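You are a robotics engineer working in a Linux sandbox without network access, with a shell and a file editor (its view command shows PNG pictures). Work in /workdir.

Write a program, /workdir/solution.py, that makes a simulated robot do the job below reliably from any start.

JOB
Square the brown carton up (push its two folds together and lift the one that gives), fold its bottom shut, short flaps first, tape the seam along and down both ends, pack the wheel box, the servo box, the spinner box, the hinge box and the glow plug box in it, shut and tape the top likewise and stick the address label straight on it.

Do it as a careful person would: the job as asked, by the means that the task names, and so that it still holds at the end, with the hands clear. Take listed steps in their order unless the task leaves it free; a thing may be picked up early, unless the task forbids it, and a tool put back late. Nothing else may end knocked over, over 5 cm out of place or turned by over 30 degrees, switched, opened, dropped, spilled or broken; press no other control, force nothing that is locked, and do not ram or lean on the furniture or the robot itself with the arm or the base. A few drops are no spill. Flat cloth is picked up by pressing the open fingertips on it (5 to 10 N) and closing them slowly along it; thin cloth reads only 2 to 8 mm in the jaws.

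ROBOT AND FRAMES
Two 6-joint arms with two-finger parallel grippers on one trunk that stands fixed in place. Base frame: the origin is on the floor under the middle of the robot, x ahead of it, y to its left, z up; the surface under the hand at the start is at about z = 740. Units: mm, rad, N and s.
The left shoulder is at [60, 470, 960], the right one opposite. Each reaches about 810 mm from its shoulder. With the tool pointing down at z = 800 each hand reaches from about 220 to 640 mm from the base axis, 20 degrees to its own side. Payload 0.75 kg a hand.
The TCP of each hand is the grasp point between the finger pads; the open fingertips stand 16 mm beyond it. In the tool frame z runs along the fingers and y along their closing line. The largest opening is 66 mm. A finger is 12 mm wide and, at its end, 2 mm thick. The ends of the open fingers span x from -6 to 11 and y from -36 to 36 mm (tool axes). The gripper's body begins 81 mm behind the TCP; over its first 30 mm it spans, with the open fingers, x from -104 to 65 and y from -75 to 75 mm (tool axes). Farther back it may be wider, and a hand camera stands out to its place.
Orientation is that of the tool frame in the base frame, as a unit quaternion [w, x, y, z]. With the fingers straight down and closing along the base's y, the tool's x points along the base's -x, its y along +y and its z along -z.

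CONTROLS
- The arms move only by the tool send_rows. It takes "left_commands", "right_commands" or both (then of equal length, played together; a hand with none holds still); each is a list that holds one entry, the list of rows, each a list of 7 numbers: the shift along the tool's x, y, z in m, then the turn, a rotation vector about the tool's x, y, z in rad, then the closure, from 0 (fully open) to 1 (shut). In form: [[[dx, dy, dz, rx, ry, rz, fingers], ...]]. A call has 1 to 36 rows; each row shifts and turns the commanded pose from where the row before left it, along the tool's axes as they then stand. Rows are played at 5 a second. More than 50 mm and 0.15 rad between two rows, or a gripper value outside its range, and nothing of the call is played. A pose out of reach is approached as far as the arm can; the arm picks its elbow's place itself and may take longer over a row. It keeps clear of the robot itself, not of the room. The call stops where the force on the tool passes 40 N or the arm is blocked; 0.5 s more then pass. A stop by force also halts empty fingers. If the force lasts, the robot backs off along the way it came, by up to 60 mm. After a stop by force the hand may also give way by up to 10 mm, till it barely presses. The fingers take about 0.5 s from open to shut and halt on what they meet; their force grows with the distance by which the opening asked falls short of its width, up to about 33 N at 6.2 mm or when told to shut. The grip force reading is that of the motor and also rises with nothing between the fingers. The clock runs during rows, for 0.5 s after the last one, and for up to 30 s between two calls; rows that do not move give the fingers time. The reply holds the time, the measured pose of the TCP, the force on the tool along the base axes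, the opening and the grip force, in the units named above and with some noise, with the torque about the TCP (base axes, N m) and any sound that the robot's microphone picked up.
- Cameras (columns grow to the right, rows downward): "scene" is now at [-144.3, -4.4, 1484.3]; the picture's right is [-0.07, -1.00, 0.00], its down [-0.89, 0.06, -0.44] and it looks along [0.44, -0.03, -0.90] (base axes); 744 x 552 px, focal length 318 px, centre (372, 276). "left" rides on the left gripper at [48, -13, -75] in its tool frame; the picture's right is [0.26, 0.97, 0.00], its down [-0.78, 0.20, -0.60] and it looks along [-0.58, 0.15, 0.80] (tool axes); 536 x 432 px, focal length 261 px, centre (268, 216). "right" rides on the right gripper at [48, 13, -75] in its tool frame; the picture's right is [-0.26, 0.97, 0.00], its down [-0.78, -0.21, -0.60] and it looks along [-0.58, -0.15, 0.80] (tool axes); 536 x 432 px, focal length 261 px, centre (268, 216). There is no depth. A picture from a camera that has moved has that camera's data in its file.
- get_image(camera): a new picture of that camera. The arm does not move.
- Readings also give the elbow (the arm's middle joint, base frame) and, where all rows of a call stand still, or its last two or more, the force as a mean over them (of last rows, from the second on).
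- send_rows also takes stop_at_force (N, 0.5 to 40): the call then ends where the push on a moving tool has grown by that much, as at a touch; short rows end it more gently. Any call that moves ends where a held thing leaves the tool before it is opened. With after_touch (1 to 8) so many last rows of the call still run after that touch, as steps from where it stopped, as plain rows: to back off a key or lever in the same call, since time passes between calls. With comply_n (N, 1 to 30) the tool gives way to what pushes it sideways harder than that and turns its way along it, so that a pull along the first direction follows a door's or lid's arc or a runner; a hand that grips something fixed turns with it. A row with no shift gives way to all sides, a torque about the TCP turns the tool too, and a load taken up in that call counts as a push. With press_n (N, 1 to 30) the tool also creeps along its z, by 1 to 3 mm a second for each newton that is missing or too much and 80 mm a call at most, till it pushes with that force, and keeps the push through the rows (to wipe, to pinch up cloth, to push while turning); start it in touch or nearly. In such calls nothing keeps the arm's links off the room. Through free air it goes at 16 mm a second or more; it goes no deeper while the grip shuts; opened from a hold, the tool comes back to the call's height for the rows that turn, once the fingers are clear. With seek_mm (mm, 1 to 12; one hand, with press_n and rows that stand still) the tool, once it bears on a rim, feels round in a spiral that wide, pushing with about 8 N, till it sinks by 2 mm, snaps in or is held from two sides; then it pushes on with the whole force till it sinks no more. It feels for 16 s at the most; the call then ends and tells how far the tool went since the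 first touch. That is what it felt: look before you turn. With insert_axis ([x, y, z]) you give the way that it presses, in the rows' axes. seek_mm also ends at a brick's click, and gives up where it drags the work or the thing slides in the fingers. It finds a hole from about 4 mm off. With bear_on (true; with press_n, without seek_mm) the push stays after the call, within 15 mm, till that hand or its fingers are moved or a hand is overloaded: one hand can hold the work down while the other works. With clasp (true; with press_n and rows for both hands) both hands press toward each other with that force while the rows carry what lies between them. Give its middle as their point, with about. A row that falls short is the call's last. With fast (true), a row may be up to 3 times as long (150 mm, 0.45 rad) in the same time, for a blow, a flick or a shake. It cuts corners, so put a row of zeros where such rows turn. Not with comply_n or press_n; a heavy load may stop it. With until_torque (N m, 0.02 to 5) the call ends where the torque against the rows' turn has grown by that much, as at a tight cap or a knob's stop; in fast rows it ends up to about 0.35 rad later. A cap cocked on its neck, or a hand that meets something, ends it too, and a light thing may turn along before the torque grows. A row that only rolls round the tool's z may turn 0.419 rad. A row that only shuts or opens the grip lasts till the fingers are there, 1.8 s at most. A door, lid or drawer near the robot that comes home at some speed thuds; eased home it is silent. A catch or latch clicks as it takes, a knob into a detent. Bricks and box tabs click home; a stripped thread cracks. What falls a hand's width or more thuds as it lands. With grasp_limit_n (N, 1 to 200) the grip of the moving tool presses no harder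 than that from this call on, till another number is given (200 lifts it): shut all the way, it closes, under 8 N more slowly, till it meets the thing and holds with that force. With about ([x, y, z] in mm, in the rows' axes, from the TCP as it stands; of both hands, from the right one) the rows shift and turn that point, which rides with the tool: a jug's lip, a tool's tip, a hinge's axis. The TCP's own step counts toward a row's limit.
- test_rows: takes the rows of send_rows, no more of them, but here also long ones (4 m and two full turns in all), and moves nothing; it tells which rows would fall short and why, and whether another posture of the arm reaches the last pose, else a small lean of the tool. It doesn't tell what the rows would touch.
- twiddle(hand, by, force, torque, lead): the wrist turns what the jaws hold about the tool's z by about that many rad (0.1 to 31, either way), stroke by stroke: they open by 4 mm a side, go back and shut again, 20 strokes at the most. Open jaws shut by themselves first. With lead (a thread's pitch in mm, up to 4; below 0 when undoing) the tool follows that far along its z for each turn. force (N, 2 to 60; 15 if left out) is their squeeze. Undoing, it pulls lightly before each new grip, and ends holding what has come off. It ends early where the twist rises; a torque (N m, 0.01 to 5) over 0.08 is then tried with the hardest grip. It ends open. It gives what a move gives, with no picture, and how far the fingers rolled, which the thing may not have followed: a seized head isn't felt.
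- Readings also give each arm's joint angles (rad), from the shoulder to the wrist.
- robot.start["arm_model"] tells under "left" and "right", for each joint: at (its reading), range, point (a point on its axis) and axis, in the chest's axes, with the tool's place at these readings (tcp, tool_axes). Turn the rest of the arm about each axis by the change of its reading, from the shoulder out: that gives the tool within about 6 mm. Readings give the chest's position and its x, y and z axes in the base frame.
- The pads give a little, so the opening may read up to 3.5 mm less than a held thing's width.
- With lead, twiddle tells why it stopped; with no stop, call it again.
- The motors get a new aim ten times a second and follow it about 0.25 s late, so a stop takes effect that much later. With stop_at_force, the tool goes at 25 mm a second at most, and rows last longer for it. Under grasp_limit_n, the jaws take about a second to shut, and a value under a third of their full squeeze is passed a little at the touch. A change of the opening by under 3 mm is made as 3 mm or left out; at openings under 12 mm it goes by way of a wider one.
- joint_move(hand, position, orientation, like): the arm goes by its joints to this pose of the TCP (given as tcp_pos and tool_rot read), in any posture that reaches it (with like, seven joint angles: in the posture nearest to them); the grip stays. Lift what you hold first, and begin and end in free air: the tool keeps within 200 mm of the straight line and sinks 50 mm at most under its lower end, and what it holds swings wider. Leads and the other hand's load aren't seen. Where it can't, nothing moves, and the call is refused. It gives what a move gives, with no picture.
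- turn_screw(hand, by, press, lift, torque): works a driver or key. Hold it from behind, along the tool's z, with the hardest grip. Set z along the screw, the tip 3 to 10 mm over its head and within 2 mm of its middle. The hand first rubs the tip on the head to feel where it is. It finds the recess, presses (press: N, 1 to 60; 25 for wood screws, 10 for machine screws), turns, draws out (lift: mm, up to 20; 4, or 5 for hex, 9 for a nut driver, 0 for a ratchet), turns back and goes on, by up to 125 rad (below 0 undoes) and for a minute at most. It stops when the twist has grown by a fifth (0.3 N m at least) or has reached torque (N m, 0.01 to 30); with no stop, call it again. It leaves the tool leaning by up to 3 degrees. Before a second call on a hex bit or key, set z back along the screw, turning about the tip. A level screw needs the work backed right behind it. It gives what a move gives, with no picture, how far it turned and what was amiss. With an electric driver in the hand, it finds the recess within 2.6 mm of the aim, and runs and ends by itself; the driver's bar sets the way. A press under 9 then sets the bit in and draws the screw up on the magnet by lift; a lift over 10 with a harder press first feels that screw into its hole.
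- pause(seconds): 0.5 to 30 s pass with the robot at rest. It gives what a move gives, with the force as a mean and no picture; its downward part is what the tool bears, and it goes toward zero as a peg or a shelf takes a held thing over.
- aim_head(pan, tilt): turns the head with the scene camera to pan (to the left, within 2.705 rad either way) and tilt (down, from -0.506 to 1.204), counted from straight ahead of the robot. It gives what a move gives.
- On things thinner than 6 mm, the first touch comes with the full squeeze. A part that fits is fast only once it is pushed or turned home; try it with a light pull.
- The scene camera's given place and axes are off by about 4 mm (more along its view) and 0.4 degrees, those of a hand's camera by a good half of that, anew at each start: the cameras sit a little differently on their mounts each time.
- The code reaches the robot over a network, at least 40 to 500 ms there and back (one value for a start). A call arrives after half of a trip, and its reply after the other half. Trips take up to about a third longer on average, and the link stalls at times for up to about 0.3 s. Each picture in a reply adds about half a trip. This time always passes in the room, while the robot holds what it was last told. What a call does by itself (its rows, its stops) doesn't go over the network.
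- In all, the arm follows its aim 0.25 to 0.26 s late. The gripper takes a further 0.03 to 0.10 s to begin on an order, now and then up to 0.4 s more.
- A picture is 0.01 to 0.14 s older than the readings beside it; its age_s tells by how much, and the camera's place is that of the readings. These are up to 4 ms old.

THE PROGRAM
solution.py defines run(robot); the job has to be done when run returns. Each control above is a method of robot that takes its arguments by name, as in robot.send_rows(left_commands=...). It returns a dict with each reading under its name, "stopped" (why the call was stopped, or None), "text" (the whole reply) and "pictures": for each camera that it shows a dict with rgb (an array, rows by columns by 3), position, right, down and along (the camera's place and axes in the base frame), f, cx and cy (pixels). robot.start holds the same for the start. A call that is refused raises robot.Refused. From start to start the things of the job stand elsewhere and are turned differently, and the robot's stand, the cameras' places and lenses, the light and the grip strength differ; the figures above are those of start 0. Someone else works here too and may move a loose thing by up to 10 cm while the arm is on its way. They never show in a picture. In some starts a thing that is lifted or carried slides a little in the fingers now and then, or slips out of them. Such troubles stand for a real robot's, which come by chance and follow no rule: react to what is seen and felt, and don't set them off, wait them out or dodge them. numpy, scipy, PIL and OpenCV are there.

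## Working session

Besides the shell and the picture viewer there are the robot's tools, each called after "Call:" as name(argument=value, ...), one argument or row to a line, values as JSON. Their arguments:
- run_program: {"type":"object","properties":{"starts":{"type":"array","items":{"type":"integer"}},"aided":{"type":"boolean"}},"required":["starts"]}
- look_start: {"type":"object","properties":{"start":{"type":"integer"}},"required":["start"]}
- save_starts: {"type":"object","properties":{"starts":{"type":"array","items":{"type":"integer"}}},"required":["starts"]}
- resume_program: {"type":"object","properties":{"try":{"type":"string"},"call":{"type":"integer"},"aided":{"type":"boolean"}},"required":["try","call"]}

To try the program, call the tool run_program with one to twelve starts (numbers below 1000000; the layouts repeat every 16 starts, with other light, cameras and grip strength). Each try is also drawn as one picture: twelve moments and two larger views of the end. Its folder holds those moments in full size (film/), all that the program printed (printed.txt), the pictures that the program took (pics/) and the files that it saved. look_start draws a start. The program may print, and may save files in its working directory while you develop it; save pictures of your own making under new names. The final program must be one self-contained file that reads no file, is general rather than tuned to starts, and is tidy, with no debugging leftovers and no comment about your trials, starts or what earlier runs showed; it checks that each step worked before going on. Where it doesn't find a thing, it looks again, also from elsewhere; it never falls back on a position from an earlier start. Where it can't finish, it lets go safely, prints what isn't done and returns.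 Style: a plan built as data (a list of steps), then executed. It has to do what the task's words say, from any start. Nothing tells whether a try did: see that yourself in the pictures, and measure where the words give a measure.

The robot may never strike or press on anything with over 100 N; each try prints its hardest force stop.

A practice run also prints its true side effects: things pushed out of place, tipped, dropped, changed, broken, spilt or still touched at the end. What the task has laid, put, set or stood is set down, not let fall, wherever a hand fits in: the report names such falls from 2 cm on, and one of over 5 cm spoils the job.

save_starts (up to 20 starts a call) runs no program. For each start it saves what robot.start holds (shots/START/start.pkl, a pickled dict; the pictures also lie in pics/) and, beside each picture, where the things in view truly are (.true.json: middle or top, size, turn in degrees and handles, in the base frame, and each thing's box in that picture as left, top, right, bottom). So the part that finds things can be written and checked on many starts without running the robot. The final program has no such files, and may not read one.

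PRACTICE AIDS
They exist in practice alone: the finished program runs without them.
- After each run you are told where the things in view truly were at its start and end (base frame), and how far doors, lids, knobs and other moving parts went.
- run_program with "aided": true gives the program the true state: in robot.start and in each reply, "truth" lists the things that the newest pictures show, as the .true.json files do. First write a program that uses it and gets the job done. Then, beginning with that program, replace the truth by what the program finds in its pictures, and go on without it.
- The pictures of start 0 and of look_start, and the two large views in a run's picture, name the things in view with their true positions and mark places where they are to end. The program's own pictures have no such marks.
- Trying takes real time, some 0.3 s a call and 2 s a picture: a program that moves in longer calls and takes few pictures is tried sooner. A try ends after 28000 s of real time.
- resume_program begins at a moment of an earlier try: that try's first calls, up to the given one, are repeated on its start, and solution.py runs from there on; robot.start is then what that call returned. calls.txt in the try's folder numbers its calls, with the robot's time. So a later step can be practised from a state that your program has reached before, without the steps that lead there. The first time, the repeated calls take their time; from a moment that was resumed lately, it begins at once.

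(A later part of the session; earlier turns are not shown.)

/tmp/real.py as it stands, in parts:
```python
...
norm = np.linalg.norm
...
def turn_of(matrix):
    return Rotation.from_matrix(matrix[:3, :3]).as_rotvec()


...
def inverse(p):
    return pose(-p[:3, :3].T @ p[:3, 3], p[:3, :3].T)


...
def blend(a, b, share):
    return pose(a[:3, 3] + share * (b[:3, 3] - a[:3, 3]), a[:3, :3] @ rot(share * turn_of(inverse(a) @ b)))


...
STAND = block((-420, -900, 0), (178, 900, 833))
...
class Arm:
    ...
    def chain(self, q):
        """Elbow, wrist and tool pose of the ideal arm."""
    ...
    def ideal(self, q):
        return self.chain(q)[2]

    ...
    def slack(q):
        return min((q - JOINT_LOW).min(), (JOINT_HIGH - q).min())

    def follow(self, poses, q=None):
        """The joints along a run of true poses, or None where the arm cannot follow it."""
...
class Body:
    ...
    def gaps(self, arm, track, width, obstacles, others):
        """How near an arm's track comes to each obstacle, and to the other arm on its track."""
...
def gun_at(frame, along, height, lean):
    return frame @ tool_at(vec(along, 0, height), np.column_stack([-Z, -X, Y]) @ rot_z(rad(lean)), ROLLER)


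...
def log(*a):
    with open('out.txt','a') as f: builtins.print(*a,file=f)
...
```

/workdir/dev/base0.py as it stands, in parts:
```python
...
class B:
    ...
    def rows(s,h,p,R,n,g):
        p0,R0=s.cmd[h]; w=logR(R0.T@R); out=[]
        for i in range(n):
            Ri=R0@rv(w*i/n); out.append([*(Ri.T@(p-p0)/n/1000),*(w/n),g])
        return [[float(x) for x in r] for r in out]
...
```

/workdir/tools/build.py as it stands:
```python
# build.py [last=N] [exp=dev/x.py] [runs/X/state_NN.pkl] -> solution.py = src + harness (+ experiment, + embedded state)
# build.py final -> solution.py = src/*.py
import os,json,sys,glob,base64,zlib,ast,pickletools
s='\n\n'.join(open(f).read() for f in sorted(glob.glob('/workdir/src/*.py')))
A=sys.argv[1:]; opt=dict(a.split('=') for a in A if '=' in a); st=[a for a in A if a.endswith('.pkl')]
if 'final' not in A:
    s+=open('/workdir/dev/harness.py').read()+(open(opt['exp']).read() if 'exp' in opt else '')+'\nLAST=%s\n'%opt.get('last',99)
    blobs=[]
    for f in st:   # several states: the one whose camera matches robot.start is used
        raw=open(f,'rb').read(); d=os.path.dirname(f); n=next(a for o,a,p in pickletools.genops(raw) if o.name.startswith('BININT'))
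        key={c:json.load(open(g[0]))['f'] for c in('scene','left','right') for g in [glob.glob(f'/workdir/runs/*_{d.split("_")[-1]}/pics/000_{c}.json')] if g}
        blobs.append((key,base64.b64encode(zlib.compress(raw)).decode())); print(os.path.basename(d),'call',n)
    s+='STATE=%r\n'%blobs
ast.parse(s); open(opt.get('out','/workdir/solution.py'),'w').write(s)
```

```bash
cd /workdir && cat > dev/x16.py <<'EOF'
def experiment(cell,number):
    right=cell.right; F=cell.carton.frame
    def q_of(keys):
        return right.follow([blend(a,b,k/4) for P in [[right.goal]+[gun_at(F,*k)@right.grasp for k in keys]] for a,b in zip(P,P[1:]) for k in(1,2,3,4)])
    for L in (68,72,76,80,84):
        keys=[(-100,120,0),(0,100,20),(100,90,45),(135,70,L),(124,44,L)]+[(124,h,L) for h in(30,20,10,0,-10,-20)]
        Q=q_of(keys)
        if Q is None: log(L,'no follow'); continue
        Q=Q[3::4]; P=[right.commanded]+[right.ideal(q) for q in Q]; rows=[]
        for a,b in zip(P,P[1:]):
            s=inverse(a)@b; rows.append([*(s[:3,3]/1000).tolist(),*turn_of(s).tolist(),1.0])
        r=cell.robot.test_rows(right_commands=[rows])
        log(L,'reach',[round(norm((right.chain(q)[1]-right.shoulder)[:2])) for q in Q[4::3]],'slack %.2f'%right.slack(np.array(Q)),'z',[round(p[2,3]) for p in P[5:]],'gap',[round(cell.gaps(right,q[None],22,{'s':STAND},())['s']) for q in Q[4:]]); log('    ',r['text'][:500])
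EOF
python3 tools/build.py exp=dev/x16.py runs/088_start49/state_22.pkl
```

```text
088_start49 call 271
```

Call:
resume_program(
  try="088_start49",
  call=271,
)

```text
start 49: the program ran to its end; ended at 592 s after 4 calls; force stops 0; side effects: sc gun is still touched; picture: runs/092_start49/film.png
truly, at the start (base frame, mm): wheel box middle [320.0, 283.0, 753.0], turned -15.0 degrees; brown carton inside top [345.0, -56.0, 818.0], turned -84.0 degrees; servo box middle [311.0, 160.0, 755.0], turned -8.0 degrees; spinner box middle [396.0, 377.0, 760.0], turned -131.0 degrees; hinge box middle [572.0, 258.0, 750.0], turned -97.0 degrees; glow plug box middle [588.0, 356.0, 751.0], turned 1.0 degrees; address label middle [580.0, -358.0, 815.0], turned -95.0 degrees; brown carton left bottom flap middle [301.0, -25.0, 748.0], turned to 0.0 degrees (shut 90.0, open 0.0); brown carton front bottom flap middle [301.0, -61.0, 742.0], turned to 0.0 degrees (shut 90.0, open 0.0); brown carton left wall middle [386.0, -16.0, 748.0], turned to 2.0 degrees (shut 90.0, open 0.0); brown carton back bottom flap middle [318.0, -210.0, 751.0], turned to 0.0 degrees (shut 90.0, open 0.0); brown carton back wall middle [406.0, -200.0, 751.0], turned to 178.0 degrees (shut 90.0, open 0.0); brown carton left top flap middle [470.0, -7.0, 748.0], turned to 0.0 degrees (shut 90.0, open 0.0); brown carton front top flap middle [478.0, -41.0, 742.0], turned to 0.0 degrees (shut 90.0, open 0.0); brown carton back top flap middle [494.0, -190.0, 751.0], turned to 0.0 degrees (shut 90.0, open 0.0); carton leaflet middle [627.0, -65.0, 885.0], turned -90.0 degrees
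truly, at the end (base frame, mm): brown carton middle [417.0, -31.0, 792.0], turned -37.0 degrees; servo box middle [345.0, -118.0, 758.0], turned 58.0 degrees; spinner box middle [389.0, -55.0, 764.0], turned 53.0 degrees; hinge box middle [397.0, -156.0, 757.0], turned -128.0 degrees; glow plug box middle [445.0, -99.0, 758.0], turned 53.0 degrees; address label middle [580.0, -358.0, 815.0], turned -95.0 degrees; blue tape gun middle [537.0, -202.0, 1080.0], turned 68.0 degrees; brown carton front top flap middle [402.0, -51.0, 872.0], turned to 41.5 degrees (shut 90.0, open 0.0); brown carton back top flap middle [346.0, -136.0, 869.0], turned to 46.2 degrees (shut 90.0, open 0.0); brown carton left top flap middle [315.0, -49.0, 839.0], turned to 90.4 degrees (shut 90.0, open 0.0); brown carton right top flap middle [432.0, -140.0, 836.0], turned to 94.8 degrees (shut 90.0, open 0.0); brown carton left wall middle [283.0, -28.0, 792.0], turned to 87.6 degrees (shut 90.0, open 0.0); carton leaflet middle [627.0, -65.0, 885.0], turned -90.0 degrees; brown carton back wall middle [330.0, -158.0, 792.0], turned to 92.4 degrees (shut 90.0, open 0.0); brown carton right bottom flap middle [431.0, -140.0, 746.0], turned to 89.8 degrees (shut 90.0, open 0.0); brown carton back bottom flap middle [353.0, -127.0, 742.0], turned to 90.0 degrees (shut 90.0, open 0.0)
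truly, parts that move: brown carton left bottom flap turns from 90 (shut) to 0 (open) degrees: 0 at the start, 0 to 0 on the way, 0 at the end; brown carton front bottom flap turns from 90 (shut) to 0 (open) degrees: 0 at the start, 0 to 0 on the way, 0 at the end; brown carton left wall turns from 90 (shut) to 0 (open) degrees: 2 at the start, 2 to 87.6 on the way, 87.6 at the end; brown carton back bottom flap turns from 90 (shut) to 0 (open) degrees: 0 at the start, 0 to 90 on the way, 90 at the end; brown carton back wall turns from 90 (shut) to 0 (open) degrees: 178 at the start, 92.4 to 178 on the way, 92.4 at the end; brown carton left top flap turns from 90 (shut) to 0 (open) degrees: 0 at the start, 0 to 90.4 on the way, 90.4 at the end; brown carton front top flap turns from 90 (shut) to 0 (open) degrees: 0 at the start, 0 to 41.5 on the way, 41.5 at the end; brown carton back top flap turns from 90 (shut) to 0 (open) degrees: 0 at the start, 0 to 46.2 on the way, 46.2 at the end
```

```bash
cd /workdir; cat runs/092_*/out.txt | cut -c1-420
```

```text
68 reach [525, 525, 524] slack 0.29 z [947, 933, 923, 913, 903, 893, 883] gap [45, 32, 23, 14, 5, -3, -12]
     right hand would fall short: row 11 (row 11: the arm would meet the robot's body; short by 12.0 mm and 0.0 rad; no clear posture reaches the last pose from here; it does with the tool turned by [-0.07, 0.209, -0.14] rad about the base axes)
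72 reach [533, 532, 532] slack 0.22 z [935, 921, 911, 901, 891, 881, 871] gap [35, 21, 11, 1, -9, -19, -29]
     right hand would fall short: row 9, 10, 11 (row 9: the arm would meet the robot's body; short by 8.0 mm and 0.0 rad; no clear posture reaches the last pose from here; it does with the tool turned by [-0.087, 0.506, 0.087] rad about the base axes)
76 reach [539, 539, 538] slack 0.15 z [923, 909, 899, 889, 879, 869, 859] gap [18, 4, -6, -16, -26, -36, -46]
     right hand would fall short: row 7, 8, 9, 10, 11 (row 7: the arm would meet the robot's body; short by 4.0 mm and 0.0 rad; no clear posture reaches the last pose from here; it does with the tool turned by [-0.105, 0.506, 0.07] rad about the base axes)
80 reach [544, 544, 543] slack 0.08 z [910, 896, 886, 876, 866, 856, 846] gap [0, -14, -24, -34, -44, -54, -64]
     right hand would fall short: row 6, 7, 8, 9, 10, 11 (row 6: the arm would meet the robot's body; short by 10.0 mm and 0.0 rad; no clear posture reaches the last pose from here)
84 no follow
```

```bash
cd /workdir; wc -l src/*; cat src/60_tape.py
```

```text
   640 src/10_core.py
   378 src/20_sight.py
   142 src/30_finders.py
   195 src/40_cell.py
   327 src/50_carton.py
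   215 src/60_tape.py
   219 src/70_boxes.py
   116 src/80_label.py
    72 src/90_plan.py
  2304 total
# ---------------------------------------------------------------- taping

GUN_BALLS = np.array([(-45, 0, 0, 20), (-15, 0, 0, 20), (15, 0, 0, 20), (50, 0, 0, 24), (131, 27, 0, 58),
                      (180, 0, 0, 36), (210, -18, 0, 32), (235, -30, 0, 28)], float)

# The roller's way in the carton's frame: along the seam, height, and the gun's forward lean in degrees.
# It lies inside the carton by as much as the soft arm needs to press the tape on.
TO_THE_FIRST_END = [(-160, 20, 0), (-140, 4, 0), (-134, 11, 0)]
ONTO_THE_TOP = [(-102, 66, 0), (-104, 76, 0), (-104, 76, 0), (-100, 51, 0), (-90, 51, 5), (-75, 51, 10), (-50, 51, 15)]
ALONG_THE_SEAM = [(0, 51, 20), (50, 51, 25), (90, 52, 30), (108, 54, 35), (130, 64, 45), (144, 76, 60), (139, 70, 68)]
TO_THE_SECOND_END = [(134, 55, 68), (128, 55, 68)]
CUTTING = [(112, 8, 55), (122, 8, 40), (135, 8, 32), (165, 8, 32), (190, 24, 20)]
RETURNING = [(170, 135, 20), (-160, 135, 0)]
SKETCH = TO_THE_FIRST_END[1:2] + ONTO_THE_TOP[::6] + ALONG_THE_SEAM[3::3] + [(100, 8, 68)] + CUTTING[2:] + RETURNING
DRIFTS = (8, 15, 0)  # guesses at how far the leaning gun's weight bends the roller aside, unseen by the motors

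# Where the tape has to show.
SEAM_SPOTS = grid(range(-95, 96, 19), [0], LONG_HINGE + CARD)
END_SPOTS = np.array([(LENGTH / 2 + CARD, 0, LONG_HINGE - depth) for depth in (9, 18, 27, 36)])


def gun_at(frame, along, height, lean):
    return frame @ tool_at(vec(along, 0, height), np.column_stack([-Z, -X, Y]) @ rot_z(rad(lean)), ROLLER)


def gun_ready(carton):
    """Where the gun hangs nose down beside the carton."""
    return gun_at(carton.base, -160, 215, 0)


def strip(carton, keys, drift=0):
    """The gun's poses along part of a strip. Low down it leans less, to keep the hand above the robot's stand."""
    return [gun_at(carton.frame @ pose(-drift * lean / 68 * Y), along, height,
                   min(lean, np.interp(carton.frame[2, 3] + height - BENCH, (38, 95), (57, 68))))
            for along, height, lean in keys]


def raising(cell, roll, swivel):
    """The gun's poses as it is tipped up on its nose, so that it does not twist in the fingers, and then lifted.
    A little roll and swivel at the outset lead the wrist past its limits."""
    end, yaw, nose = gun_ready(cell.carton), yaw_of(cell.gun[:3, 0]), apply(cell.gun, NOSE)
    poses = [tool_at(nose - 54 * share * heading(yaw),
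                     rot_z(yaw + share * rad(swivel)) @ rot_y(share * PI / 4) @ rot_x(rad(roll) * (1 - share ** 2)), NOSE)
             for share in np.linspace(0, 1, 4)]
    yaw += rad(swivel)
    first, last, turn = apply(poses[-1], HELD_AT), apply(end, HELD_AT), (yaw_of(end[:3, 2]) - yaw) % (2 * PI)
    outward = (cell.gun[:3, 3] - cell.right.shoulder) * (1, 1, 0)
    too_far = unit(outward) * max(0, norm(outward) - 350)
    for share, dip, rise, drawn_in in ((0, 53, 0.3, 0.6), (0.15, 58, 0.6, 1), (0.3, 65, 0.9, 1), (0.45, 70, 1, 0.7),
                                       (0.6, 75, 1, 0.4), (0.8, 85, 1, 0.2), (1, 90, 1, 0)):
        place = first + (last - first) * (share ** 1.5, share ** 1.5, rise) - drawn_in * too_far
        poses.append(tool_at(place, rot_z(yaw + share * turn) @ rot_y(rad(dip)), HELD_AT))
    return poses


def gun_grasp(tilt):
    return tool_at(HELD_AT - 19 * Z, tool_axes((np.sin(rad(tilt)), 0, -np.cos(rad(tilt))), y=-Y), 17 * Z)


@motion('right', 50, ('gun handle', 'gun head', 'carton'), tilt=(30, 37, 23), roll=(0, 5, 9), swivel=(10, 30))
def work_with_the_gun(cell, _, tilt, roll, swivel):
    """From where the hand looks at the gun, where it grasps it, how it lifts it, and a sketch of the taping."""
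    run = [gun @ gun_grasp(tilt) for gun in raising(cell, roll, swivel) + strip(cell.carton, SKETCH)]
    return [shifted(run[0], cell.gun[:3, :3] @ by) for by in ((-50, -15, 125), (-5, -roll, 60))] + run


def take_gun(cell):
    arm = cell.right

    def gun_stays():
        before = cell.gun
        cell.gun = find_gun(cell.look(arm), (before @ pose(ROLL_MIDDLE), (120, 120)))
        if cell.gun is None:
            cell.gun = before
            cell.see_gun()
        distance, angle = gap(before, cell.gun)
        return distance < 20 and angle < 0.15

    if arm.held:
        cell.put_back(arm)
    cell.see_gun()
    way = cell.approach(work_with_the_gun, gun_stays)[arm]
    cell.move({arm: way.run[1]})
    cell.settle(arm)
    cell.move({arm: way.run[2]}, speed=90, dwell=1)
    cell.pinch('handle', {arm: 22}, 5)
    home = cell.supposing(gun=cell.gun_place).weigh(
        work_with_the_gun._replace(options=choices(tilt=[way.option['tilt']], roll=(0, 5, 9), swivel=(10, 30))))[1]
    arm.hold('tape gun', gun_grasp(way.option['tilt']), GUN_BALLS, (home[arm] if home else way).run[12:0:-1])
    cell.move({arm: way.run[3:13]}, speed=[100] * 3 + [150] * 7)
    cell.make_sure_of(arm)


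def holds_gun(cell):
    """Whether the head sees the gun in the hand, sitting so that it can be worked; notes how it sits there."""
    arm = cell.right
    if not arm.held:
        return False
    view = cell.look()
    view.balls, view.doubtful = [part[:-len(GUN_BALLS)] for part in view.balls], np.zeros_like(view.doubtful)
    gun = find_held_gun(view, arm.at @ inverse(arm.grasp))
    log('   gun', gun is not None and (apply(arm.grasp @ inverse(arm.at) @ gun, ROLLER) - ROLLER, deg(turn_of(arm.grasp @ inverse(arm.at) @ gun))))
    if gun is None:
        return False
    grasp = inverse(gun) @ arm.at
    way_back = [p @ inverse(arm.grasp) @ grasp for p in arm.way_back]
    arm.grasp, arm.way_back = grasp, way_back if arm.ways(way_back) else arm.way_back
    return bool(arm.ways([gun @ grasp for gun in strip(cell.carton, SKETCH)]))


@motion('left', FULL_OPENING, tilt=(50, 42, 34), facing=(1, -1))
def hold_on_both_flaps(cell, _, tilt, facing):
    axes = tool_axes(-Z - np.tan(rad(tilt)) * X, y=facing * Y)
    return [cell.carton.frame @ tool_at(vec(55, 0, z), axes, TIP - 8.5 * facing * X) for z in (112, 87, 26)]


@motion('left', 0, lean=(0.6, 0.9, 1.2))
def hold_beside_the_seam(cell, _, lean):
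    axes = tool_axes((-lean, 1, -1), x=Y)
    return [cell.carton.frame @ tool_at(vec(30, -56, z), axes, TIP - 8.5 * X) for z in (100, 34)]


def tape_seam(cell):
    """The left hand holds the flaps shut while the gun runs up one end, along the seam and down the other end.
    The fingers let the gun twist at little more than the force that the tape needs. So on each end the roller presses
    in by small steps until the tape is heard to take, and keeps pressing further in as it rolls."""
    (left, right), sag = cell.arms, np.zeros(3)

    def roll(keys, speed=35):
        guns = strip(cell.carton, keys, DRIFTS[cell.attempt])
        cell.move({right: [shifted(gun, -sag) @ right.grasp for gun in guns]}, speed)

    def press_on(steps, height, lean):
        girth = right.width
        for along in steps:
            roll([(along, height, lean)])
            if 'rip' in cell.heard or right.width > girth + 0.7:
                break
        return along

    if cell.attempt and not holds_gun(cell):
        take_gun(cell)
        if not holds_gun(cell):
            raise Trouble('the tape gun does not sit well in the hand')
    holding = cell.approach(hold_on_both_flaps)
    cell.move(legs(holding, 1), speed=50)
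    cell.carton = with_flaps(cell.carton, LONG, 90)
    cell.move({right: gun_ready(cell.carton) @ right.grasp})
    roll(TO_THE_FIRST_END[:1], 120)
    cell.settle(right)
    roll(TO_THE_FIRST_END[1:], 70)
    roll([(press_on(range(-112, -79, 4), 11, 0) + 10, 52, 0)] + ONTO_THE_TOP)
    cell.move({left: shifted(left.goal, vec(0, 20, 60))})
    holding = cell.choose(hold_beside_the_seam)
    cell.swing(holding, {left: 0})
    cell.move(legs(holding, 1), speed=50)
    roll(ALONG_THE_SEAM, 45)
    seam = cell.carton.frame[:3, 0]
    sag = apply(right.at @ inverse(right.grasp), ROLLER) - apply(right.goal @ inverse(right.grasp), ROLLER)
    sag -= seam * (sag @ seam)
    roll(TO_THE_SECOND_END, 20)
    roll([(press_on(range(120, 87, -4), 55, 68) - 10, 8, 68)] + CUTTING, [35] * 4 + [60] * 2)
    cell.move(legs(holding, 0, 1))
    cell.park(left)
    roll(RETURNING, 150)
    cell.move({right: gun_ready(cell.carton) @ right.grasp})
    cell.make_sure_of(right)


def shows_tape(view, carton, spots):
    """Whether tape shows, by its redder colour, at those of some spots on the carton that are in view."""
    on, beside = (np.mean([view.at(apply(carton.frame, spots + y * Y), view.redness) for y in offsets], 0)
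                  for offsets in ((-12, -7, 7, 12), (-54, -44, 44, 54)))
    seen = view.sees(apply(carton.frame, spots))
    log('   tape', (on / beside * 100 * seen).astype(int))
    return seen.any() and (on > 1.2 * beside)[seen].all()


def is_taped(cell):
    """Whether the head sees tape all along the seam and down the end that faces it."""
    return shows_tape(carton=cell.see_carton(), view=cell.look(), spots=np.vstack([SEAM_SPOTS, END_SPOTS]))


def hidden_end_is_taped(cell):
    arm, frame = cell.right, cell.carton.frame
    spots = END_SPOTS * (-1, 1, 1)
    target, eyes = apply(frame, spots[1]), apply(frame, [(-250, 70, 130), (-230, 100, 160), (-215, 130, 200)])
    if not cell.visit({arm: [cell.camera_at(arm, eye, target, yaw_of(target - eye) + roll)
                             for eye in eyes for roll in (0, 0.6, -0.6)]}, {arm: FULL_OPENING}):
        raise Trouble("no way is found to look at the carton's hidden end")
    return shows_tape(cell.look(arm), cell.carton, spots)


def mend_tape(cell):
    """Tapes once more, if a first look has found the hidden end bare."""
    if cell.attempt:
        tape_seam(cell)
        return_gun(cell)


def return_gun(cell):
    if not cell.right.held and not gun_is_back(cell):
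        take_gun(cell)
    if cell.right.held:
        holds_gun(cell)
        cell.put_back(cell.right)
    cell.park(cell.right)


def gun_is_back(cell):
    if cell.right.held:
        return False
    cell.see_gun()
    distance, angle = gap(cell.gun_place, cell.gun)
    return distance < 35 and angle < rad(20)
```

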